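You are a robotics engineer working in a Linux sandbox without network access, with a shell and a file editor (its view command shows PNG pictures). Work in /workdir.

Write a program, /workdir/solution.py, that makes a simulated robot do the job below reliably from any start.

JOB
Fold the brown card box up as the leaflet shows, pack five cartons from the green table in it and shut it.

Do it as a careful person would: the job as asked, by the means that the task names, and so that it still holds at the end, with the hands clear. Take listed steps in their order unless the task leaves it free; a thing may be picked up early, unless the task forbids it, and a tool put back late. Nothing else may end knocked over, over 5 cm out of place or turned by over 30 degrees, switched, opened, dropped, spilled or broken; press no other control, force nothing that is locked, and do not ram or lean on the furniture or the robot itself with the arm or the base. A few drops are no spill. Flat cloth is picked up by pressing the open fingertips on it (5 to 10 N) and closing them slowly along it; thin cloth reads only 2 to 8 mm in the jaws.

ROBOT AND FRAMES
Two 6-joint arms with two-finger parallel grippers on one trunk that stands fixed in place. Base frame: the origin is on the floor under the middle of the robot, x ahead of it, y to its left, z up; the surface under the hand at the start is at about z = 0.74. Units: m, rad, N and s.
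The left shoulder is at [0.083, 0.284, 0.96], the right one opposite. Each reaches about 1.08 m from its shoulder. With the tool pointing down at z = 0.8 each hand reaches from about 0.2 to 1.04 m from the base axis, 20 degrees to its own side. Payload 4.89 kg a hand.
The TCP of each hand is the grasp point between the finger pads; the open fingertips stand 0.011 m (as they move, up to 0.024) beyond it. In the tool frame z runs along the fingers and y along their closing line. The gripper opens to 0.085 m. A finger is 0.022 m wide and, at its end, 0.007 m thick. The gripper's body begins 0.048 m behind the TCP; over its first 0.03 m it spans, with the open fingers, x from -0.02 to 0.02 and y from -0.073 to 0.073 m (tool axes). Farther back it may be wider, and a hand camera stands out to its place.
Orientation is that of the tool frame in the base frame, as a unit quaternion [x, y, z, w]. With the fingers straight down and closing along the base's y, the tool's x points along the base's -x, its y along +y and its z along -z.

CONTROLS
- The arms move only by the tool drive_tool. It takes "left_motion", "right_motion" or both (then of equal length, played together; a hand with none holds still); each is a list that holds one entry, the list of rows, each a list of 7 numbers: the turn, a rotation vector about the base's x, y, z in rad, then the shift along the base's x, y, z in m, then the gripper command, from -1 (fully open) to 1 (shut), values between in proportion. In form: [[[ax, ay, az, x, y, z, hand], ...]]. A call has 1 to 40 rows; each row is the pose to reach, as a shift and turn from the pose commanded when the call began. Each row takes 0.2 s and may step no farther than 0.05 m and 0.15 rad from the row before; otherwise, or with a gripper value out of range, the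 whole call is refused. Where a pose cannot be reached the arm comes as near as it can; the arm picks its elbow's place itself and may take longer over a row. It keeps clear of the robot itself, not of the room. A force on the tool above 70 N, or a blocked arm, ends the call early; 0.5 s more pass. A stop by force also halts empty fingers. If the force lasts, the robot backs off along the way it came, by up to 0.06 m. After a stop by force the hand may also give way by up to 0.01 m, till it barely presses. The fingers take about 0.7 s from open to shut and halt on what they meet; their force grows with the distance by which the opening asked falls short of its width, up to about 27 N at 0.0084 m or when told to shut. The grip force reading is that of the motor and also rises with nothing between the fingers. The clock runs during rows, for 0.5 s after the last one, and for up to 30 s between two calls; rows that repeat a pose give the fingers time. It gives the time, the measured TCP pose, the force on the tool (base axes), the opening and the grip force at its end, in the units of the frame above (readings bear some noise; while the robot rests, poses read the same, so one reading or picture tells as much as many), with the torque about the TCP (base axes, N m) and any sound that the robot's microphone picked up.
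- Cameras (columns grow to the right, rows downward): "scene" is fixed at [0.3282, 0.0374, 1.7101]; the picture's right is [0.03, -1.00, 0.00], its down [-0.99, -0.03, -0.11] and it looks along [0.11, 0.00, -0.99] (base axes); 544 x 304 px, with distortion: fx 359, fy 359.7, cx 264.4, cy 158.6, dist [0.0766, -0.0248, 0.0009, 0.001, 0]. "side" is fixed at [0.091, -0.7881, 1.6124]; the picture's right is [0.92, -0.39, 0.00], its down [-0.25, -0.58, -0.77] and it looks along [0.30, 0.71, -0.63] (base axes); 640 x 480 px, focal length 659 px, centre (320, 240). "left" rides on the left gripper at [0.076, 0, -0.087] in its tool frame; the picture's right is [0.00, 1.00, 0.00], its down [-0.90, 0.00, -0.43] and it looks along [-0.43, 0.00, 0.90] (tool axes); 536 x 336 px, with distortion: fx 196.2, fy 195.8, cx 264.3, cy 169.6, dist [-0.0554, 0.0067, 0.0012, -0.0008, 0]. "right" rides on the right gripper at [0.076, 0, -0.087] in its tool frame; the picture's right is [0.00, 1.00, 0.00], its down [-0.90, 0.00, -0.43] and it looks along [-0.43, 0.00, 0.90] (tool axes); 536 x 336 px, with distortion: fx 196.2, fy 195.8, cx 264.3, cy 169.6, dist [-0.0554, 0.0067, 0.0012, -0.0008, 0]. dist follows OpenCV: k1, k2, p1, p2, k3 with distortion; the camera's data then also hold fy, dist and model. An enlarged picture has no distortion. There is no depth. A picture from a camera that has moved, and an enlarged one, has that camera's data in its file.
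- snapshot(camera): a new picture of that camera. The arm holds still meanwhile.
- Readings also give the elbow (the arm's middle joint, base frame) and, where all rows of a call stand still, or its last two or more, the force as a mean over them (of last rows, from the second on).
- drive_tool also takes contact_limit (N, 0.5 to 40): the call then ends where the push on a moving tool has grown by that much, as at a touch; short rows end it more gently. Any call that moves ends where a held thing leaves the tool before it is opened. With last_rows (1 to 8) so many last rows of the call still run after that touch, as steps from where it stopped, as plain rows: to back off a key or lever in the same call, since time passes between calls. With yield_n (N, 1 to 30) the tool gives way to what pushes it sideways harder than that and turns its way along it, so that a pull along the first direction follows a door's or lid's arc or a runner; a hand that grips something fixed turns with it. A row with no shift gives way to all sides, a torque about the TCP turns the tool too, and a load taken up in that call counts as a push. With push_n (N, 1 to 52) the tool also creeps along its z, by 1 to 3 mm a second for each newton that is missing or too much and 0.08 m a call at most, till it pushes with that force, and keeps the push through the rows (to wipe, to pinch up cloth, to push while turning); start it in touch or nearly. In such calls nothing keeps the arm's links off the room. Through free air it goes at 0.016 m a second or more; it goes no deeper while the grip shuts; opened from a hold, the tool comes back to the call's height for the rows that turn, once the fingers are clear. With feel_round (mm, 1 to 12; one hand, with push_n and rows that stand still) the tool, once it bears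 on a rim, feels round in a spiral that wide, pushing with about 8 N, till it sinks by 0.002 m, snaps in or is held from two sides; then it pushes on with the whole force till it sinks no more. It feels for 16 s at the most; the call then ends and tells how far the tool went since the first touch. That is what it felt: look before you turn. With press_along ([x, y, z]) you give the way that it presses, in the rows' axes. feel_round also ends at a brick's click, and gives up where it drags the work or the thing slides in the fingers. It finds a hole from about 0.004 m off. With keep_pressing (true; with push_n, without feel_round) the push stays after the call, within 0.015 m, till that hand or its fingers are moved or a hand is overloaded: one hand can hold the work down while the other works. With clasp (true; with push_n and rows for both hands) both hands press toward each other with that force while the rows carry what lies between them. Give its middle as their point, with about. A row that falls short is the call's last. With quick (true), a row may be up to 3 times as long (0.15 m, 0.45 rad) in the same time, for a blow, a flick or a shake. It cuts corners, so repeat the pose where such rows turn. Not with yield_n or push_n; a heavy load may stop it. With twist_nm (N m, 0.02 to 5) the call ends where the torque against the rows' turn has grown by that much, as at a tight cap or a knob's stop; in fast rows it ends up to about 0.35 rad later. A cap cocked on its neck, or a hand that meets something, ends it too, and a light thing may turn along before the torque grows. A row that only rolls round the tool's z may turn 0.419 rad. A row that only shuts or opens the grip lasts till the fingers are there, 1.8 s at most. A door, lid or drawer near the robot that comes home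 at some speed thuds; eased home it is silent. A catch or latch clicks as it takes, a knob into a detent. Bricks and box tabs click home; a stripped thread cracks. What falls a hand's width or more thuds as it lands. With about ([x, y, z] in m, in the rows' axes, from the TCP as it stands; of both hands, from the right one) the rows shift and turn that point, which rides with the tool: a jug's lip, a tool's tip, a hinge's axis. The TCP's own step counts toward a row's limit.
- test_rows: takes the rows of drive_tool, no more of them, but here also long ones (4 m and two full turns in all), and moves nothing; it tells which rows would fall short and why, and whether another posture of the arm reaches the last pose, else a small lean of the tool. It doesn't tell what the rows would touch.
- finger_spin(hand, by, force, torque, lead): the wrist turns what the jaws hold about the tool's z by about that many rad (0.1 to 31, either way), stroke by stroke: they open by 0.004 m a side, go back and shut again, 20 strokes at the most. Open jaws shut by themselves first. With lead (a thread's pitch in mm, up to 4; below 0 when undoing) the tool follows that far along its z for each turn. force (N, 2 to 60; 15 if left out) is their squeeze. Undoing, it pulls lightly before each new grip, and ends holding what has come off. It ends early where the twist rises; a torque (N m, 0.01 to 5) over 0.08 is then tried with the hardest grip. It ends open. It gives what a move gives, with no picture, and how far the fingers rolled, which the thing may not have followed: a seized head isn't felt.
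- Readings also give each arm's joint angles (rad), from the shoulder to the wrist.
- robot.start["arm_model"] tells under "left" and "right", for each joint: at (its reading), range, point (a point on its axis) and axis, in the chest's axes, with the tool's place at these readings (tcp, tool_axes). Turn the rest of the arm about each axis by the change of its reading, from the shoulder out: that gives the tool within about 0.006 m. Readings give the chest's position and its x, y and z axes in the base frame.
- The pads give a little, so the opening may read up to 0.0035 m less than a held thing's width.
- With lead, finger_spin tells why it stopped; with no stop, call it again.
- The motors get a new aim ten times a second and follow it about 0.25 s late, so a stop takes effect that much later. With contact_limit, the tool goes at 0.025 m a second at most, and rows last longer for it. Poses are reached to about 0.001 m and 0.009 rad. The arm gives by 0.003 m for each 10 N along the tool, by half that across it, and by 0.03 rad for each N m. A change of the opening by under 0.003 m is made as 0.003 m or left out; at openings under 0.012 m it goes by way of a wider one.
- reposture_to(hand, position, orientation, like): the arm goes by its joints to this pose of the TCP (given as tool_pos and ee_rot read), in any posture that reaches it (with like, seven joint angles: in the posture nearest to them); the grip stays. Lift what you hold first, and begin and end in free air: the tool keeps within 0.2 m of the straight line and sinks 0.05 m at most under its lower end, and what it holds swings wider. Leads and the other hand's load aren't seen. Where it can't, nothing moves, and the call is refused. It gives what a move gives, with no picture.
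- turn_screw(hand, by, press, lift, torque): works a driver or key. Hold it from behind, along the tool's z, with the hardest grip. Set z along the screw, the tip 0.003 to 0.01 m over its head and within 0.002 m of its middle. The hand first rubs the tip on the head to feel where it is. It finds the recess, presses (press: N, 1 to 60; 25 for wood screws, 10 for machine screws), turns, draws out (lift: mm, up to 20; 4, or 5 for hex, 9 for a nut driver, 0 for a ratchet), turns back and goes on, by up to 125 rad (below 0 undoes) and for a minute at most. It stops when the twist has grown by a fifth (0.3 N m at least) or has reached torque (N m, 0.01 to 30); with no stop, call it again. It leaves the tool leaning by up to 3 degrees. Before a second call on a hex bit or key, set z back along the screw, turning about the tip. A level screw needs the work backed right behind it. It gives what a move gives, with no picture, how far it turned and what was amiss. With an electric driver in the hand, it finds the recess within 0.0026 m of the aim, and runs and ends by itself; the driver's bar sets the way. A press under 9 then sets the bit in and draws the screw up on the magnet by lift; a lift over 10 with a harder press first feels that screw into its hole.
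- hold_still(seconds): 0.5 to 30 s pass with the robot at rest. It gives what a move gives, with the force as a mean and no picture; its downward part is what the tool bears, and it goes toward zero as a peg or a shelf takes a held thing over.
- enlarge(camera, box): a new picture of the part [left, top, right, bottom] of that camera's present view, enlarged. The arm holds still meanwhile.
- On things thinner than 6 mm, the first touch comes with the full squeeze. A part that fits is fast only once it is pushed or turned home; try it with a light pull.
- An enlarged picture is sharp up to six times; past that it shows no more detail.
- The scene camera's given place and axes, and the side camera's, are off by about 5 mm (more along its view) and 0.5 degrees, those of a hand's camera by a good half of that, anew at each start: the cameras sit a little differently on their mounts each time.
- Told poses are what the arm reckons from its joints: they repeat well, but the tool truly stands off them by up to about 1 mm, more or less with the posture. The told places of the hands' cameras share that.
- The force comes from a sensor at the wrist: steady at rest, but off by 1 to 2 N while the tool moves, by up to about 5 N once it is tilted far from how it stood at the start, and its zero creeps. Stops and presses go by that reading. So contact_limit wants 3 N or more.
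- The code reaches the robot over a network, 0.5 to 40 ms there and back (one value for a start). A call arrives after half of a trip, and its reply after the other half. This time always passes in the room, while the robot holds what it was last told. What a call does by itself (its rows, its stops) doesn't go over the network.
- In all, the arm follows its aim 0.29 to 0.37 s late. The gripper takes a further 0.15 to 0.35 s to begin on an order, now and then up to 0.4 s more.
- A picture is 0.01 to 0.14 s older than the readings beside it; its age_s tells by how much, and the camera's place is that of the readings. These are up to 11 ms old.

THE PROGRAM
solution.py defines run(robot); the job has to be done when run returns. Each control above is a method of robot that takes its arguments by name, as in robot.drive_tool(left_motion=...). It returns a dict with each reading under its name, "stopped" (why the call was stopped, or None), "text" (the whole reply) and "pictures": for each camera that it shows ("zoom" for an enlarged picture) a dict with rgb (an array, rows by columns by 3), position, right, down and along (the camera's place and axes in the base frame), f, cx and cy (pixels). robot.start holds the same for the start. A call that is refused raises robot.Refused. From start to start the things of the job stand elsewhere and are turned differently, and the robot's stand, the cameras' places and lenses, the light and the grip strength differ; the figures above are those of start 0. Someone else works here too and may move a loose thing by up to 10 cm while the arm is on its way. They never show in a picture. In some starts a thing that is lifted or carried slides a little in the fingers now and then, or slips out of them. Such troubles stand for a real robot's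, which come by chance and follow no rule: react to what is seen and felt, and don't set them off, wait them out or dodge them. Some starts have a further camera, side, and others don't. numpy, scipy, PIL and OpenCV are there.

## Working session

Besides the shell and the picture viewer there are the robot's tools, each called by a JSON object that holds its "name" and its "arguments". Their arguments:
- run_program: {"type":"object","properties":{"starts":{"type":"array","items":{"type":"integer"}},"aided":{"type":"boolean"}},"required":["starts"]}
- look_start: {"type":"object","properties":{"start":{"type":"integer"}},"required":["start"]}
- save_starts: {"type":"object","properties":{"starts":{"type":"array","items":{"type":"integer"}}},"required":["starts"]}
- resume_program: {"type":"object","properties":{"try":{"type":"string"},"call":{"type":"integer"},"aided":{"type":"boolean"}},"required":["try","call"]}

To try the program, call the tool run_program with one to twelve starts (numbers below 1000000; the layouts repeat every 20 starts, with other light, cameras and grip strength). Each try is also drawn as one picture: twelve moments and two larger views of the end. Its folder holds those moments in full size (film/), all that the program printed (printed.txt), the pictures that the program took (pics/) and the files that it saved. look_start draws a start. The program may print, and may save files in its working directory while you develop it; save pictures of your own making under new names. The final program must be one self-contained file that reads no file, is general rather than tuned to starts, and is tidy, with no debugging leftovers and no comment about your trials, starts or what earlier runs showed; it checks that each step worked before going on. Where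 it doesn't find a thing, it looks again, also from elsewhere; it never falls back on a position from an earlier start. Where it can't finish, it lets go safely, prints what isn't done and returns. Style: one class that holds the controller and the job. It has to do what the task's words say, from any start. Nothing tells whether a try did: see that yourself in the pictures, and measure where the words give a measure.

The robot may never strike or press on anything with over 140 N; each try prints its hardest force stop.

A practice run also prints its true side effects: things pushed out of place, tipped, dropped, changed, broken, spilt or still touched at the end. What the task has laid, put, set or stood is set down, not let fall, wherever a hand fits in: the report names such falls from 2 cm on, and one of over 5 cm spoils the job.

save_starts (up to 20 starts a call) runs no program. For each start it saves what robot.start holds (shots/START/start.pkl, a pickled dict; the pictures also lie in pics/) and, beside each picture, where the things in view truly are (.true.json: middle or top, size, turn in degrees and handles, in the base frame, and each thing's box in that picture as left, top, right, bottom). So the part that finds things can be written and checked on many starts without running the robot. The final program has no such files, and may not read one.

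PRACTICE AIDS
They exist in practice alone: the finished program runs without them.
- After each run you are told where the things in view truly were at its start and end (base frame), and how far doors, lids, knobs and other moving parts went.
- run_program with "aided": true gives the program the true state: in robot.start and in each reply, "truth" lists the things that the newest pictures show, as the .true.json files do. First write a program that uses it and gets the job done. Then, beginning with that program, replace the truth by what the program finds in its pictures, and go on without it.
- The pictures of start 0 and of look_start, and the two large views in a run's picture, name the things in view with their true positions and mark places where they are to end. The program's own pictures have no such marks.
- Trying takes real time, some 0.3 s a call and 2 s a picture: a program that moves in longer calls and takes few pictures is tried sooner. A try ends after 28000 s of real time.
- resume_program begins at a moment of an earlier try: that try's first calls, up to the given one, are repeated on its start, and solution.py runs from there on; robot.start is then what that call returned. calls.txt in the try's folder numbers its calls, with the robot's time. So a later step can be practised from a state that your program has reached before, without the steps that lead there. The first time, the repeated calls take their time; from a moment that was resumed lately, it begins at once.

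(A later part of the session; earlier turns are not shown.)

```bash
cd /workdir && ls
```

```text
core.py
e1.py
e10.py
e11.py
e2.py
e3.py
e4.py
e5.py
e6.py
e7.py
e8.py
e9.py
geo0.py
lg
lib.py
m1.png
m2.png
mk.sh
mont.py
ops.py
ortho.npy
ortho0.py
pics
runs
shots
solution.py
start0
top0.py
```

```bash
cd /workdir && cat core.py && cat ops.py && cat e9.py e10.py mk.sh lg
```

```text
import re, numpy as np, pickle, time, cv2
from scipy.spatial.transform import Rotation as Rot
_f = open('log.txt', 'w')
def log(*a): _f.write(' '.join(map(str, a))+'\n'); _f.flush()
def fm(v, n=1): return '['+' '.join(f'{x:.{n}f}' for x in v)+']'
HANDS = ('left', 'right')
UP = np.array([0., 0., 1.]); A = np.array([1., 0., 0.]); V = np.array([0., 1., 0.])
DOWN_TOOL = Rot.from_quat([0, 1, 0, 0])
def unit(v): return np.asarray(v, float)/np.linalg.norm(v)
def sind(a): return np.sin(np.radians(a))
def cosd(a): return np.cos(np.radians(a))
def wrap(a): return (a+np.pi) % (2*np.pi)-np.pi
def tip_reach(w): return np.sqrt(57.2**2-(w/2-6)**2)-33.0
class Failed(Exception): pass

class Core:
    """Lengths in mm. Poses are (TCP position, rotation, jaw opening) in the base frame."""
    def __init__(s, robot):
        s.robot = robot; s.last = robot.start; s.cmd = {}; s.n = 0; s.T = {}; s.cams = dict(robot.start['pictures'])
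        for h in HANDS: s.cmd[h] = s.measured(h)+(min(85, s.last[h+'_gripper_width']*1e3),)
        s.aim = dict(s.cmd); s.table = 739.7; s.origin = np.array([0, 0, s.table]); s.axes = np.eye(3)
        s.upd(robot.start)
    def measured(s, h): return np.array(s.last[h+'_tool_pos'])*1e3, Rot.from_quat(s.last[h+'_ee_rot'])
    def force(s, h): return np.array(s.last[h+'_wrist_force'])@s.axes
    def W(s, p): return s.origin+s.axes@np.asarray(p, float)
    def L(s, p): return (p-s.origin)@s.axes
    def arm_dir(s, h, p):
        k = 1 if h == 'left' else -1; d = p[:2]-[60, 420*k]
        return np.arctan2(d[1], d[0])+k*np.arcsin(min(1, 134/np.linalg.norm(d)))
    def rot(s, cam, lean=(0, 0, 0), deg=0):
        """Tool whose camera stands toward cam and whose wrist leans toward lean (work frame)."""
        c = s.axes@np.asarray(cam, float); R = Rot.from_euler('z', np.arctan2(c[1], c[0])-np.pi)*DOWN_TOOL
        if deg: R = Rot.from_rotvec(np.cross(UP, unit(s.axes@np.asarray(lean, float)))*np.radians(deg))*R
        return R
    def at(s, p, R, w=0., finger=None):
        """Pose that puts the fingertips' middle, or the pad edge of the finger on that side, at p."""
        y = 0 if finger is None else np.sign(R.apply([0, 1, 0])@(s.axes@np.asarray(finger, float)))*w/2
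        return s.W(p)-R.apply([0, y, tip_reach(w)]), R, w
    def where(s, h, finger=None):
        p, R = s.measured(h); w = s.last[h+'_gripper_width']*1e3
        y = 0 if finger is None else np.sign(R.apply([0, 1, 0])@(s.axes@np.asarray(finger, float)))*w/2
        return s.L(p+R.apply([0, y, tip_reach(w)]))
    def split(s, h, p, R):
        z = -R.apply(UP); ax = np.cross(UP, z); n = np.linalg.norm(ax)
        tilt = ax/n*np.arctan2(n, z[2]) if n > 1e-9 else np.zeros(3)
        x = -(Rot.from_rotvec(-tilt)*R).apply(A); d = s.arm_dir(h, p)
        return tilt, d+wrap(np.arctan2(x[1], x[0])-d)
    def roll(s, h, pose): return abs(s.split(h, *pose[:2])[1]-s.arm_dir(h, pose[0]))
    def go(s, ways, step=40., turn=0.13, tag='', wait=0, **kw):
        ways = {h: w if isinstance(w, list) else [w] for h, w in ways.items()}
        cur = {h: s.cmd[h] for h in ways}; rows = {h: [] for h in ways}
        for i in range(max(len(w) for w in ways.values())):
            tg = {h: w[min(i, len(w)-1)] for h, w in ways.items()}
            ends = {h: (s.split(h, *cur[h][:2]), s.split(h, *tg[h][:2])) for h in ways}
            k = max(1, *[int(np.ceil(max(np.linalg.norm(tg[h][0]-cur[h][0])/step, np.hypot(np.linalg.norm(b[0]-a[0]), b[1]-a[1])/turn)-1e-9)) for h, (a, b) in ends.items()])
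            for h, (a, b) in ends.items():
                for t in np.arange(1, k+1)/k:
                    R = Rot.from_rotvec(a[0]+(b[0]-a[0])*t)*Rot.from_euler('z', a[1]+(b[1]-a[1])*t)*DOWN_TOOL
                    rows[h].append((cur[h][0]+(tg[h][0]-cur[h][0])*t, R, tg[h][2]))
            cur = tg
        for h in ways: rows[h] += [rows[h][-1]]*int(round(wait/0.2))
        while rows[h]:
            part = {g: w[:40] for g, w in rows.items()}; n = len(part[h])
            part.update({g: [s.cmd[g]]*n for g in HANDS if g not in ways and s.aim[g] is not s.cmd[g]})
            args = {g+'_motion': [[[*map(float, (R*s.aim[g][1].inv()).as_rotvec()), *map(float, (p-s.aim[g][0])/1e3), float(np.clip(1-w/42.5, -1, 1))] for p, R, w in part[g]]] for g in part}
            s.last = r = s.robot.drive_tool(**args, **kw); s.n += 1
            for g in part: s.aim[g] = s.cmd[g] = part[g][-1]
            if r['stopped']:
                for g in HANDS: s.aim[g] = s.measured(g)+(s.cmd[g][2],)
                if 'left the tool' in r['stopped']: n = int(re.search(r'row (\d+)', r['stopped']).group(1))
                else:
                    for g in ways: s.cmd[g] = s.aim[g]
                    s.log(tag, ways)
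                    if 'contact_limit' in kw: return r
                    raise Failed('stopped')
            short = [g for g in HANDS if g+' hand out of reach' in r['text']]
            for g in short: s.aim[g] = s.cmd[g] = s.measured(g)+(s.cmd[g][2],)
            rows = {g: w[n:] for g, w in rows.items()}
            if not rows[h] or r['stopped'] or short: s.log(tag, ways)
            if short: raise Failed('out of reach')
        return r
    def shifted(s, h, d, w=None):
        p, R, w0 = s.cmd[h]; return p+s.axes@np.asarray(d, float), R, w0 if w is None else w
    def still(s, t):
        s.last = s.robot.hold_still(seconds=t); s.n += 1
    def travel(s, ways, z=110, tag='travel'):
        """Rise, cross at a safe height while the jaws take their opening, and come down to the poses."""
        out = {}; top = s.table+z+24; slow = max(abs(p[2]-s.cmd[h][2]) for h, p in ways.items()) > 10
        for h, (p, R, w) in ways.items():
            p0, R0, w0 = s.cmd[h]; a = np.r_[p0[:2], max(p0[2], top)]; b = np.r_[p[:2], max(p[2], top)]
            out[h] = [(a, R0, w0)]+[(b, R, w)]*(5 if slow else 1)+[(p+UP*min(d, b[2]-p[2]), R, w) for d in (36, 18, 6, 0)]
        return s.go(out, tag=tag)
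    def home(s, h, w=0.): return np.array([450., 380. if h == 'left' else -380., s.table+200]), DOWN_TOOL, w
    # ---- development aids
    def upd(s, r):
        if r.get('truth'):
            s.fresh = {t['name'][15:]: t for t in r['truth'] if t['name'].startswith('brown')}; s.T.update(s.fresh)
            s.cartons = [t for t in r['truth'] if t['name'] == 'carton']
    def log(s, tag, hands=HANDS):
        r = s.last; o = f"#{s.n} t={r['time_s']:.0f} {tag}"
        for h in HANDS:
            if h in hands:
                e = (s.measured(h)[0]-s.cmd[h][0])@s.axes
                o += f" |{h[0]} {fm(s.where(h),0)}"+(f" e{fm(e)}" if abs(e).max() > 1.2 else '')+f" F{fm(s.force(h))} w{r[h+'_gripper_width']*1e3:.1f}"
            elif np.linalg.norm(s.force(h)) > 2: o += f" |{h[0]} F{fm(s.force(h),0)}"
        if r['stopped']: o += ' STOP '+str(r['stopped'])[:150]
        extra = [l for l in r['text'].split('\n') if not l.startswith(('time_s', 'left_', 'right_', 'left joints', 'right joints', 'chest', 'stopped', 'stops so'))]
        if extra: o += ' TXT '+' / '.join(extra)[:300]
        log(o)
    def angles(s):
        b = s.fresh.get('')
        short = lambda k: {'lid': 'lid', 'lid flap': 'flap'}.get(k, ''.join(w[0] for w in k.split()))
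        log('    ', (fm(s.L(np.array(b['centre'])*1e3), 0), b['yaw'], b['tilt']) if b else None, ' '.join(f"{short(k)}={t['now']:.0f}" for k, t in sorted(s.fresh.items()) if 'now' in t and abs(t['now']) > 1.5))
    def zoom(s, cam='side', pt=(0, 0, 30), half=170):
        if cam not in s.cams: s.cams[cam] = s.robot.snapshot(camera=cam)['pictures'][cam]; s.n += 1
        p = s.cams[cam]; q = s.W(pt)/1e3-p['position']; d = q@p['along']
        x = p['cx']+p['f']*(q@p['right'])/d; y = p['cy']+p['f']*(q@p['down'])/d
        h, w = p['rgb'].shape[:2]; a = p['f']*half/1e3/d; b = a*h/w
        r = s.robot.enlarge(camera=cam, box=[int(max(0, x-a)), int(max(0, y-b)), int(min(w, x+a)), int(min(h, y+b))]); s.upd(r); s.n += 1
        s.angles()
        return r['pictures']['zoom']
    def true_frame(s, fresh=True):
        if fresh:
            r = s.robot.snapshot(camera='scene'); s.cams['scene'] = r['pictures']['scene']; s.upd(r); s.n += 1
        b = s.T['']; yaw = np.radians(b['yaw']); c = np.array(b['centre'][:2])*1e3
        P = {'': (0, 0), 'inside': (0, 1.7), 'left side': (-96.5, 0), 'right side': (96.5, 0), 'front wall': (0, -54.6), 'back wall': (0, 54.5)}
        if all(abs(s.fresh.get(k, {'now': 0})['now']) < 2 for k in ('back wall', 'lid')) and ('back wall' in s.fresh or 'lid' in s.fresh):
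            P.update({'lid': (0, 99.6), 'lid flap': (0, 198.5), 'left lid wing': (-92.2, 149.3), 'right lid wing': (92.2, 149.3)})
        pts = [(P[k], np.array(t.get('pivot', t.get('centre', t.get('top')))[:2])*1e3) for k, t in s.fresh.items() if k in P]
        if pts:
            m = np.array([complex(*a) for a, _ in pts]); o = np.array([complex(*b) for _, b in pts])
            yaw = np.angle(((m-m.mean()).conj()*(o-o.mean())).sum()+1e4*np.exp(1j*yaw)); c = (o-m*np.exp(1j*yaw)).mean(); c = np.array([c.real, c.imag])
        s.set_frame(c, yaw+np.pi/2)
    def set_frame(s, c, lid_dir):
        v = np.array([np.cos(lid_dir), np.sin(lid_dir), 0]); a = np.cross(v, UP); a *= np.sign(a[0])
        s.origin = np.r_[c, s.table]; s.axes = np.array([a, v, UP]).T
        s.Lh, s.Fh = HANDS if v[1] > 0 else HANDS[::-1]
        log('frame', fm(c), round(np.degrees(lid_dir), 2))

MID = 1.4
class Ops(Core):
    def best(s, h, poses): return min(poses, key=lambda p: s.roll(h, p))
    def hand_on(s, side): return 'left' if (s.axes@side)[1] > 0 else 'right'
    def carton_pose(s, h, c, yaw, z, w):
        ps = [(np.r_[c, s.table+z+tip_reach(w)], Rot.from_euler('z', yaw+k*np.pi)*DOWN_TOOL, w) for k in (0, 1)]
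        return s.best(h, ps)
    def move_carton(s, c, yaw, c2, yaw2):
        h = 'left' if c2[1] > 0 else 'right'
        s.travel({h: s.carton_pose(h, c, yaw, 45, 50)}, z=70)
        s.go({h: s.carton_pose(h, c, yaw, 8, 50)}, step=15)
        p = s.carton_pose(h, c, yaw, 8, 21); s.go({h: p}, wait=1.0, tag='grip'); log('grip force', s.last[h+'_grip_force'])
        s.travel({h: s.carton_pose(h, c2, yaw2, 16, 21)}, z=50)
        s.go({h: s.carton_pose(h, c2, yaw2, 8.5, 21)}, step=4)
        s.go({h: s.shifted(h, (0, 0, 0), 40)}, wait=0.6); s.go({h: s.shifted(h, (0, 0, 70))})
    def side_of(s, h): return V if h == s.Lh else -V
    def press(s, h, mm=21): s.go({h: s.shifted(h, (0, 0, -mm))}, step=4, tag='press')
    def hold(s, h, v, a=0., w=85., deg=25, others={}):
        """Press the card on the table with both open fingertips."""
        out = s.side_of(h); s.travel({h: s.at((a, v, 16), s.rot(out, out, deg), w), **others}); s.press(h)
    def unhold(s, h): s.go({h: s.shifted(h, (0, 0, 21))}, step=5)
    def leaning(s, h, p, out, deg, w=0., finger=None):
        side = np.cross(out, UP)
        return s.best(h, [s.at(p, s.rot(k*side, out, deg), w, finger) for k in (1, -1)])
    def lift_edge(s, h, R, hinge, out, length, top, squeeze=4., split=1):
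        """hinge: point on the crease at table level. The finger stands 8 mm over the table beside the edge."""
        P = lambda r, a, d: s.at(hinge+out*(r*cosd(a)+d*sind(a))+UP*(MID+r*sind(a)-d*cosd(a)), R, 85, out)
        s.go({h: [P(length+6, 0, 3.2), P(length-squeeze, 0, 3.2)]}, step=3, tag='edge')
        a0 = np.degrees(4/length); s.go({h: [P(length-squeeze, 0, 1.4), P(length-squeeze, a0, 1.4)]}, step=1, tag='start')
        for part in np.array_split(np.linspace(a0, top, int(np.radians(top)*length/2.5)), split):
            s.go({h: [P(length-squeeze, a, 1.4) for a in part]}, tag='lift')
            if split > 1: s.peek('scene')
    def push_pose(s, R, hinge, out, length, a, w=85, finger=None):
        finger = out if finger is None else finger
        if a >= 90: r = length-7; p = out*(r*cosd(a)+MID*sind(a))+UP*(MID+r*sind(a)-MID*cosd(a))
        else: p = out*(length*cosd(a)+MID*sind(a))+UP*max(0, MID+length*sind(a)-9)
        return s.at(hinge+p, R, w, finger)
    def side_wall(s, k, top=157):
        out = k*A; h = s.hand_on(out); g = HANDS[h == 'left']; hinge = 96.5*out
        beside = s.leaning(h, hinge+52*out+8*UP, out, 4, 85, out); R = beside[1]
        s.travel({g: s.leaning(g, -50*out+12*UP, -out, 20), h: beside}); s.press(g)
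        s.loosen(h, R, hinge+45*out, out, 45)
        P = lambda r, a, d: s.at(hinge+out*r*cosd(a)+UP*(MID+r*sind(a)-d), R, 85, out)
        s.go({h: [P(51, 0, 2), P(41, 0, 2)]}, step=3, tag='edge2')
        s.go({h: [P(41, a, 2+a/7) for a in np.linspace(0, 45, 14)]}, tag='lift2')
        s.go({h: [s.push_pose(R, hinge, out, 45, a, max(40, 85-(a-50))) for a in np.r_[np.linspace(55, 133, 14), np.linspace(136, top, 8)]]}, tag='over'); s.zoom(); s.still(9)
        s.go({h: [s.push_pose(R, hinge, out, 45, a, 40) for a in np.linspace(140, 65, 7)]}, tag='back')
        s.unhold(g)
    def drag(s, k, c, lid_dir):
        out = k*A; h = s.hand_on(out); g = HANDS[h == 'left']
        v0 = s.axes[:, 1]; turn = wrap(lid_dir-np.arctan2(v0[1], v0[0]))
        def moved(pose, t):
            Q = Rot.from_euler('z', turn*t); mid0 = s.W((0, 40, 0)); mid1 = np.r_[c, s.table]+Rot.from_euler('z', turn).apply(mid0-s.origin)
            return mid0+(mid1-mid0)*t+Q.apply(pose[0]-mid0), Q*pose[1], pose[2]
        R = min([s.rot(j*V) for j in (1, -1)], key=lambda R: max(s.roll(h, moved(s.at(96.5*out, R), t)) for t in np.linspace(0, 1, 7)))
        s.travel({g: s.home(g), h: s.at(99*out+22*UP, R, 40)})
        p = s.at(96.5*out+22*UP, R, 0); s.go({h: p}, wait=1.0, tag='pinch')
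        s.go({h: [moved(p, t) for t in np.linspace(0, 1, 16)]}, tag='drag', turn=0.1)
        s.set_frame(c, lid_dir)
        s.go({h: s.shifted(h, (0, 0, 0), 30)}, wait=0.8); s.go({h: s.shifted(h, (0, 0, 80))})
    def ear_pose(s, k, j, b, r=42, wall=86):
        d = k*A*cosd(wall)+UP*sind(wall); n = -k*A*sind(wall)+UP*cosd(wall)
        e = j*V*cosd(b)+n*sind(b); m = -n*cosd(b)+j*V*sind(b)
        p = k*96.5*A+j*51.1*V+MID*UP+r*e+MID*m+8*d
        flat = unit(m*[1, 1, 0]); R = s.rot(j*V, flat, 12+10*max(0, cosd(b)))
        return s.at(p+flat*(10*abs(flat[1])+6.5*abs(flat[0])), R)
    def ears(s, j, top=150):
        h = s.Lh if j > 0 else s.Fh; g = HANDS[h == 'left']
        for k in (1, -1):
            first = s.ear_pose(k, j, -27)
            if k > 0: s.hold(g, -j*77, others={h: first})
            else: s.travel({h: first}, z=65)
            s.go({h: [s.ear_pose(k, j, b) for b in np.linspace(-18, top, 22)]}, tag='ear'); s.still(7)
            s.go({h: [s.ear_pose(k, j, b) for b in np.linspace(top, 62, 9)]}, tag='back')
        s.unhold(g)
    def loosen(s, h, R, edge, out, length, rise=16):
        """Lift a flat panel's edge a little by friction and let it down slowly: it then stays clear of the table."""
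        P = lambda d, z: s.at(edge+out*(d-z*z/(2*length))+UP*z, R, 85, out)
        s.go({h: [P(6, -1.8), P(-4, -1.8)]}, step=3, tag='edge')
        s.go({h: [P(-4, 0), P(-4, 4)]}, step=1); s.go({h: P(-4, rise)}, step=2.5, wait=1.5, tag='lifted')
        s.go({h: [P(-3, 7), P(1, 3), P(6, 3)]}, step=2)
    def chain(s, wall, bend, r):
        d = lambda a: -V*cosd(a)+UP*sind(a)
        first = min(bend/2, 10)+np.clip(0.93*(bend-20), 0, 82)
        return -54.6*V+MID*UP+45.4*d(wall)+6.4*d(wall+first)+r*d(wall+bend)-MID*d(wall+bend+90)
    def roll_pose(s, wall, bend):
        """The shut fingers' end on the inner wall."""
        lean = np.interp(bend, [70, 110, 150, 180], [20, 5, -8, -12]); r = np.interp(bend, [18, 70, 110, 150, 180], [28, 30, 39, 38, 34])
        a = wall+bend; normal = -V*sind(a)-UP*cosd(a)
        return s.at(s.chain(wall, bend, r)+normal*10*abs(sind(a+lean)), s.rot(-V, -V, lean))
    def front(s):
        h, g = s.Fh, s.Lh; edge = -148.6*V
        beside = s.leaning(h, edge-7*V+8*UP, -V, 4, 85, -V); R = beside[1]
        s.travel({g: s.at(35*V+14*UP, s.rot(V, V, 28)), h: beside}); s.press(g, 22)
        s.loosen(h, R, edge, -V, 94)
        def up(w):
            p = s.chain(w, min(1.5*w, 20), 42.2)+4*V*max(0, 1-w/40)-UP*min(9, 1+w/5)
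            return s.at(p, R, min(85, 130-w*1.1), -V)
        s.go({h: [s.at(edge-6*V-UP, R, 85, -V), up(0)]}, step=3, tag='edge2')
        s.go({h: [up(w) for w in [1, 2, 3, 4, 6, 8, 10, 12, 14, *range(17, 45, 3), *range(48, 82, 4)]]}, tag='up'); s.peek(g)
        s.still(3); s.go({h: [up(w) for w in (70, 55, 40, 30)]}); s.peek(g)
        s.travel({h: s.roll_pose(30, 5)}, z=100)
        s.go({h: [s.roll_pose(w, 0.2*w) for w in np.linspace(40, 90, 11)]}, tag='wall'); s.peek(g)
        for b0, b1 in ((18, 60), (60, 90), (90, 120), (120, 150), (150, 170), (170, 185), (185, 197)):
            s.go({h: [s.roll_pose(90, b) for b in np.linspace(b0, b1, 9)[1:]]}, tag=f'roll{b1}'); s.peek(g)
            if np.linalg.norm(s.force(h)) > 35: raise Failed('jam')
        s.go({h: s.shifted(h, (0, 15, 0))}, step=5); s.go({h: s.shifted(h, (0, 0, 70))}); s.peek(g)
        s.unhold(g)
    def peek(s, cam):
        s.zoom('side', (0, -60, 30), 130)
def run(robot):
    s = Ops(robot); s.true_frame()
    s.side_wall(1); s.true_frame(); s.angles()
    s.side_wall(-1); s.true_frame(); s.angles()
    s.drag(1,np.array([535.,-40.]),np.pi/2); s.zoom(); s.true_frame()
    s.ears(-1,135); s.true_frame(); s.ears(1)
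    s.travel({h:s.home(h) for h in HANDS}); s.true_frame(); s.zoom()
    s.front()
    s.travel({h:s.home(h) for h in HANDS}); s.true_frame(); s.zoom()
def run(robot):
    s = Ops(robot); s.true_frame()
    s.front()
    s.travel({h:s.home(h) for h in HANDS}); s.true_frame(); s.zoom()
#!/bin/bash
cat core.py ops.py "$1" > solution.py
#!/bin/bash
d=$(ls -d runs/${1}* | tail -1); cat $(find $d -name log.txt); grep -A12 Traceback $d/printed.txt | tail -12
```

```bash
cd /workdir && cat e11.py; ls -la runs | tail -8; ls -la e1*.py solution.py ops.py; ./lg | tail -40; cat mont.py; ls pics start0/pics
```

```text
def run(robot):
    s = Ops(robot); s.true_frame()
    h,g=s.Fh,s.Lh; out=-V; E=-148.6
    b=s.leaning(h,(0,E-7,8),out,6,85,out)
    s.travel({g: s.at(30*V+14*UP, s.rot(V, V, 25)), h: b}); s.press(g, 19)
    global log
    L=log; 
    import builtins
    def quiet(*a): pass
    for tilt in (2.5,6,12):
      R=s.leaning(h,(0,E-7,8),out,tilt,85,out)[1]
      for depth in (1.2,3.5):
        for sq in (1.5,3,6):
            P=lambda v,z: s.at((0,v,z),R,85,out)
            log=quiet
            s.go({h:[P(E-5,5),P(E-5,-depth),P(E-1,-depth),P(E+sq,-depth)]},step=3); f0=s.force(h); w0=s.where(h,out)
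            s.go({h:[P(E+sq,0),P(E+sq,3)]},step=1); f1=s.force(h)
            s.go({h:[P(E+sq+0.7,11)]},step=3); f2=s.force(h)
            s.go({h:[P(E+sq,4),P(E-5,5)]},step=4)
            log=L
            log(tilt,depth,sq,'at',fm(w0[1:]),'F',fm(f0[1:]),fm(f1[1:]),fm(f2[1:]),'OK' if f2[1]<-2 else '--')
drwxr-xr-x  4 agent agent 4096 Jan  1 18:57 016_start14
drwxr-xr-x  4 agent agent 4096 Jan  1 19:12 017_start14
drwxr-xr-x  4 agent agent 4096 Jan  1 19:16 018_start14
drwxr-xr-x  4 agent agent 4096 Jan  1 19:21 019_start14
drwxr-xr-x  4 agent agent 4096 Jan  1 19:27 020_start14
drwxr-xr-x  4 agent agent 4096 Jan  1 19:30 021_start14
drwxr-xr-x  4 agent agent 4096 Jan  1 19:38 022_start14
drwxr-xr-x  4 agent agent 4096 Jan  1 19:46 023_start14
-rw-r--r-- 1 agent agent  1090 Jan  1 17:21 e1.py
-rw-r--r-- 1 agent agent   134 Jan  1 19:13 e10.py
-rw-r--r-- 1 agent agent   906 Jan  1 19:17 e11.py
-rw-r--r-- 1 agent agent  7595 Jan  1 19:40 ops.py
-rw-r--r-- 1 agent agent 17116 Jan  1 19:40 solution.py
frame [535.3 -39.1] 89.57
#2 t=239 travel |l [0 36 14] F[0.0 0.0 -0.4] w0.0 |r [1 -113 11] F[0.4 0.1 0.2] w84.7
#3 t=241 press |l [0 35 8] e[0.3 0.6 15.7] F[-9.6 2.4 38.8] w0.0
#4 t=243 edge |l F[-8 3 39] |r [0 -107 3] e[0.0 -4.4 1.3] F[-0.8 -11.3 3.8] w85.5
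#5 t=245  |l F[-7 4 39] |r [0 -106 7] e[0.0 -3.7 0.3] F[1.5 -12.8 0.2] w85.5
#6 t=248 lifted |l F[-6 5 38] |r [0 -104 20] e[0.0 -2.9 0.7] F[1.7 -9.4 1.1] w85.5
#7 t=251  |l F[-6 4 38] |r [-0 -112 6] F[0.6 -0.8 0.1] w84.7
#8 t=253 edge2 |l F[-5 4 38] |r [-0 -105 3] e[-0.1 -3.0 0.7] F[1.8 -12.9 1.6] w85.5
#9 t=259 up |l F[-4 4 38] |r [-0 -36 87] F[1.6 -2.5 -0.1] w42.2
     ('[2 1 1]', -1.0, 0) fw=83 iw=6 lbe=89 lfe=88 rbe=88 rfe=88 wt=7
#13 t=264  |l F[-4 3 38] |r [-1 -83 56] F[1.4 -0.6 0.5] w84.7
     ('[2 0 1]', -1.0, 0) fw=44 lbe=89 lfe=79 rbe=88 rfe=79
#15 t=270 travel |l F[-3 3 38] |r [-1 -128 36] F[1.9 -0.9 1.2] w0.0
#16 t=273 wall |l F[-2 2 38] |r [-1 -54 83] F[1.0 -1.1 0.3] w0.0
     ('[3 0 1]', -1.0, 0) fw=32 iw=2 lbe=89 lfe=79 rbe=88 rfe=79
#18 t=275 roll60 |l F[-2 2 38] |r [-0 -26 69] F[1.4 -0.5 0.2] w0.0
     ('[3 0 1]', -1.0, 0) fw=32 iw=2 lbe=89 lfe=79 rbe=88 rfe=79
#20 t=277 roll90 |l F[-2 2 38] |r [-1 -14 53] F[1.1 0.0 0.2] w0.0
     ('[3 0 1]', -1.0, 0) fw=32 iw=2 lbe=89 lfe=79 rbe=88 rfe=79
#22 t=279 roll120 |l F[-2 2 37] |r [-0 -11 33] F[0.3 0.4 -0.7] w0.0
     ('[3 0 1]', -1.0, 0) fw=32 iw=2 lbe=89 lfe=79 ls=81 rbe=88 rfe=79
#24 t=282 roll150 |l F[-2 5 36] |r [0 -22 21] e[0.1 -1.3 2.6] F[-0.7 -8.1 5.8] w0.0
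     ('[3 0 1]', -1.0, 0) fw=32 iw=2 lbe=89 lfe=79 ls=81 rbe=88 rfe=79
#26 t=284 roll170 |l F[-2 3 37] |r [-0 -32 15] F[1.0 -3.4 4.0] w0.0
     ('[3 0 1]', -1.0, 0) fw=32 iw=2 lbe=89 lfe=79 ls=81 rbe=88 rfe=79
#28 t=286 roll185 |l F[-1 2 37] |r [-0 -40 13] F[0.3 0.3 0.4] w0.0
     ('[3 0 1]', -1.0, 0) fw=32 iw=2 lbe=89 lfe=79 ls=81 rbe=88 rfe=79
#30 t=288 roll197 |l F[-2 2 37] |r [-0 -47 11] F[-0.5 0.6 -0.3] w0.0
     ('[3 0 1]', -1.0, 0) fw=32 iw=2 lbe=89 lfe=79 rbe=88 rfe=79
#32 t=290  |l F[-2 4 37] |r [0 -34 10] e[0.2 -2.1 -0.2] F[-0.2 -8.2 -2.6] w0.0
#33 t=292  |l F[-1 1 37] |r [1 -32 81] F[0.4 0.3 0.7] w0.0
     ('[3 0 1]', -1.0, 0) fw=32 iw=2 lbe=89 lfe=79 rbe=88 rfe=79
#35 t=293  |l [1 36 13] F[0.3 -0.1 -0.9] w0.0
#36 t=299 travel |l [-88 419 176] F[0.7 -0.4 0.2] w0.0 |r [-82 -341 176] F[0.3 0.7 0.0] w0.0
frame [535.9 -38.8] 89.04
     ('[0 -0 2]', -1.0, 0) fw=33 iw=2 lfe=79 ls=81 rfe=79
#!/usr/bin/env python3
# usage: mont.py [run prefix or -] [cols] [width] [first] [last] [glob]
import sys,glob,numpy as np,cv2
a=sys.argv[1:]+[None]*6
d=sorted(glob.glob('runs/*'))[-1] if a[0] in(None,'-') else sorted(glob.glob('runs/'+a[0]+'*'))[0]
cols=int(a[1] or 3);w=int(a[2] or 520)
fs=[f for f in sorted(glob.glob(d+'/'+(a[5] or 'pics/*.png'))) if '/000_' not in f]
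print(d,len(fs))
fs=fs[int(a[3] or 0):(int(a[4]) if a[4] and a[4]!='-' else None)]
ims=[]
for f in fs:
    i=cv2.imread(f);i=cv2.resize(i,(w,int(i.shape[0]*w/i.shape[1])),interpolation=cv2.INTER_AREA)
    i=(255*(i/255.)**0.75).astype(np.uint8)
    cv2.putText(i,f.split('/')[-1][:-4],(4,16),0,0.5,(0,255,255),1);ims.append(i)
rows=[]
for k in range(0,len(ims),cols):
    r=ims[k:k+cols];h=max(i.shape[0] for i in r)
    r=[np.pad(i,((0,h-i.shape[0]),(0,0),(0,0))) for i in r]+[np.zeros((h,w,3),np.uint8)]*(cols-len(r))
    rows.append(np.hstack(r))
cv2.imwrite('m1.png',np.vstack(rows))
pics:

start0/pics:
000_left.json
000_left.png
000_right.json
000_right.png
000_scene.json
000_scene.png
000_side.json
000_side.png
```

View /workdir/start0/pics/000_side.png

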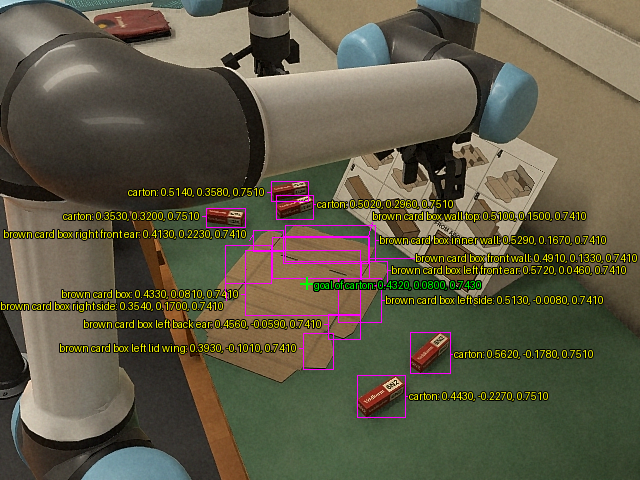

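```bash
cd /workdir && ./mont.py 022 4 400 4 - 'pics/*zoom.png'; ./lg 022 | tail -42
```

```text
runs/022_start14 18
#58 t=228  |r [-1 -77 16] F[1.1 -0.9 0.1] w85.1
#59 t=234 travel |l [-87 418 176] F[0.1 -0.4 -0.1] w0.0 |r [-83 -341 176] F[0.5 -0.4 0.5] w0.0
frame [535.3 -39.1] 89.57
     ('[-0 0 2]', 0.0, 0) lfe=79 ls=83 rfe=79
#62 t=239 travel |l [1 30 14] e[1.3 -0.4 -0.3] F[0.0 -0.2 -0.4] w0.0 |r [-0 -113 11] F[0.6 0.1 0.5] w84.7
#63 t=241 press |l [1 30 7] e[1.3 -0.5 12.5] F[-7.4 2.3 31.7] w0.0
#64 t=243 edge |l F[-6 3 31] |r [-0 -107 3] e[-0.1 -4.3 1.2] F[0.7 -14.8 4.5] w85.5
#65 t=245  |l F[-5 3 31] |r [-0 -106 7] e[-0.1 -3.7 -0.5] F[1.2 -12.2 0.4] w85.5
#66 t=248 lifted |l F[-4 4 31] |r [-0 -104 19] e[-0.2 -2.9 0.0] F[1.6 -10.0 0.8] w85.5
#67 t=251  |l F[-4 4 31] |r [-1 -111 6] F[0.3 -1.1 0.3] w84.7
     ('[1 1 1]', -1.0, 0) lbe=89 lfe=79 rbe=88 rfe=79 rs=84
#69 t=253 edge2 |l F[-3 4 31] |r [-1 -106 3] e[-0.6 -3.3 0.5] F[-1.6 -14.4 2.7] w85.5
#70 t=255 up |l F[-4 4 31] |r [-0 -97 38] e[-0.4 -1.7 0.2] F[2.2 -7.0 0.8] w85.5
     ('[2 1 1]', -1.0, 0) fw=14 iw=10 lbe=89 lfe=79 rbe=88 rfe=79 rs=84 wt=11
#72 t=258 up |l F[-3 4 31] |r [-1 -68 72] F[-0.9 -3.7 1.5] w83.2
     ('[2 1 1]', -1.0, 0) fw=43 iw=11 lbe=89 lfe=79 rbe=88 rfe=80 rs=84 wt=12
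#74 t=261 up |l F[-3 4 31] |r [-1 -26 85] F[1.6 -3.2 0.0] w38.4
     ('[2 1 1]', -1.0, 0) fw=91 iw=6 lbe=89 lfe=91 ls=81 rbe=88 rs=81 wt=8
#77 t=267  |l F[-3 4 31] |r [-1 -76 62] F[0.6 -0.4 0.3] w85.1
     ('[2 1 1]', -1.0, 0) fw=50 lbe=89 lfe=79 rbe=88 rfe=80 rs=81
#79 t=270 travel |l F[-2 3 31] |r [-1 -129 50] F[0.9 -0.8 0.1] w0.0
#80 t=273 wall |l F[-2 3 31] |r [-1 -50 85] F[0.6 -3.0 -0.2] w0.0
     ('[2 0 1]', -1.0, 0) fw=91 iw=7 lbe=89 lfe=91 rbe=88 rfe=91 rs=80 wt=8
#82 t=276 roll60 |l F[-2 3 31] |r [-0 -44 64] e[-0.4 -0.2 2.5] F[0.8 -2.8 5.6] w39.9
     ('[2 0 1]', -1.0, 0) fw=94 iw=12 lbe=89 lfe=113 rbe=88 rfe=114 rs=80 wt=26
#84 t=279 roll90 |l F[-1 2 30] |r [-0 -37 45] e[-0.2 0.4 3.4] F[1.4 -0.8 6.9] w55.5
     ('[2 0 1]', -1.0, 0) fw=92 iw=12 lbe=89 lfe=103 rbe=88 rfe=103 rs=80 wt=49
#86 t=282 roll120 |l F[-1 3 30] |r [1 -39 28] e[0.4 -2.3 4.1] F[-0.7 -8.3 9.6] w46.4
     ('[2 0 1]', -1.0, 0) fw=91 iw=7 lbe=89 lfe=98 rbe=88 rfe=98 rs=83 wt=53
#88 t=285 roll150 |l F[-1 2 30] |r [0 -45 23] e[0.2 -0.8 3.8] F[3.2 -4.2 8.4] w39.9
     ('[2 0 1]', -1.0, 0) fw=84 iw=10 lbe=89 lfe=91 rbe=88 rfe=91 rs=85 wt=72
#90 t=302 roll180 |l F[-1 2 30] |r [-0 -50 22] e[-0.3 1.0 2.0] F[1.4 1.5 4.5] w37.2
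     ('[2 0 1]', -1.0, 0) fw=82 iw=9 lbe=89 lfe=89 rbe=88 rfe=89 rs=87 wt=85
#92 t=310 click |l F[-1 1 30] |r [-0 -50 22] e[-0.3 0.9 2.0] F[1.4 0.8 4.6] w36.9
     ('[2 0 1]', -1.0, 0) fw=82 iw=8 lbe=89 lfe=89 rbe=88 rfe=89 rs=87 wt=85
#94 t=318  |l F[-1 1 30] |r [0 -50 23] e[-0.1 1.1 3.7] F[1.0 -0.7 5.2] w35.0
#95 t=319  |l F[-1 0 4] |r [-1 -51 89] F[0.2 0.0 0.3] w30.0 STOP stopped in row 2 (right hand): the held thing left the tool; the commanded pose is now the measured one
     ('[2 0 1]', -1.0, 0) fw=53 lbe=89 lfe=85 ls=87 rbe=88 rs=87 wt=50
#97 t=321  |l [0 30 15] F[0.2 -0.2 -1.0] w0.0
#98 t=326 travel |l [-88 419 175] F[1.2 -0.5 0.3] w0.0 |r [-83 -341 176] F[-0.0 0.3 -0.4] w0.0
frame [534.8 -38.6] 89.09
     ('[0 -0 2]', -1.0, 0) fw=53 lfe=85 ls=87 rfe=85 wt=50
```

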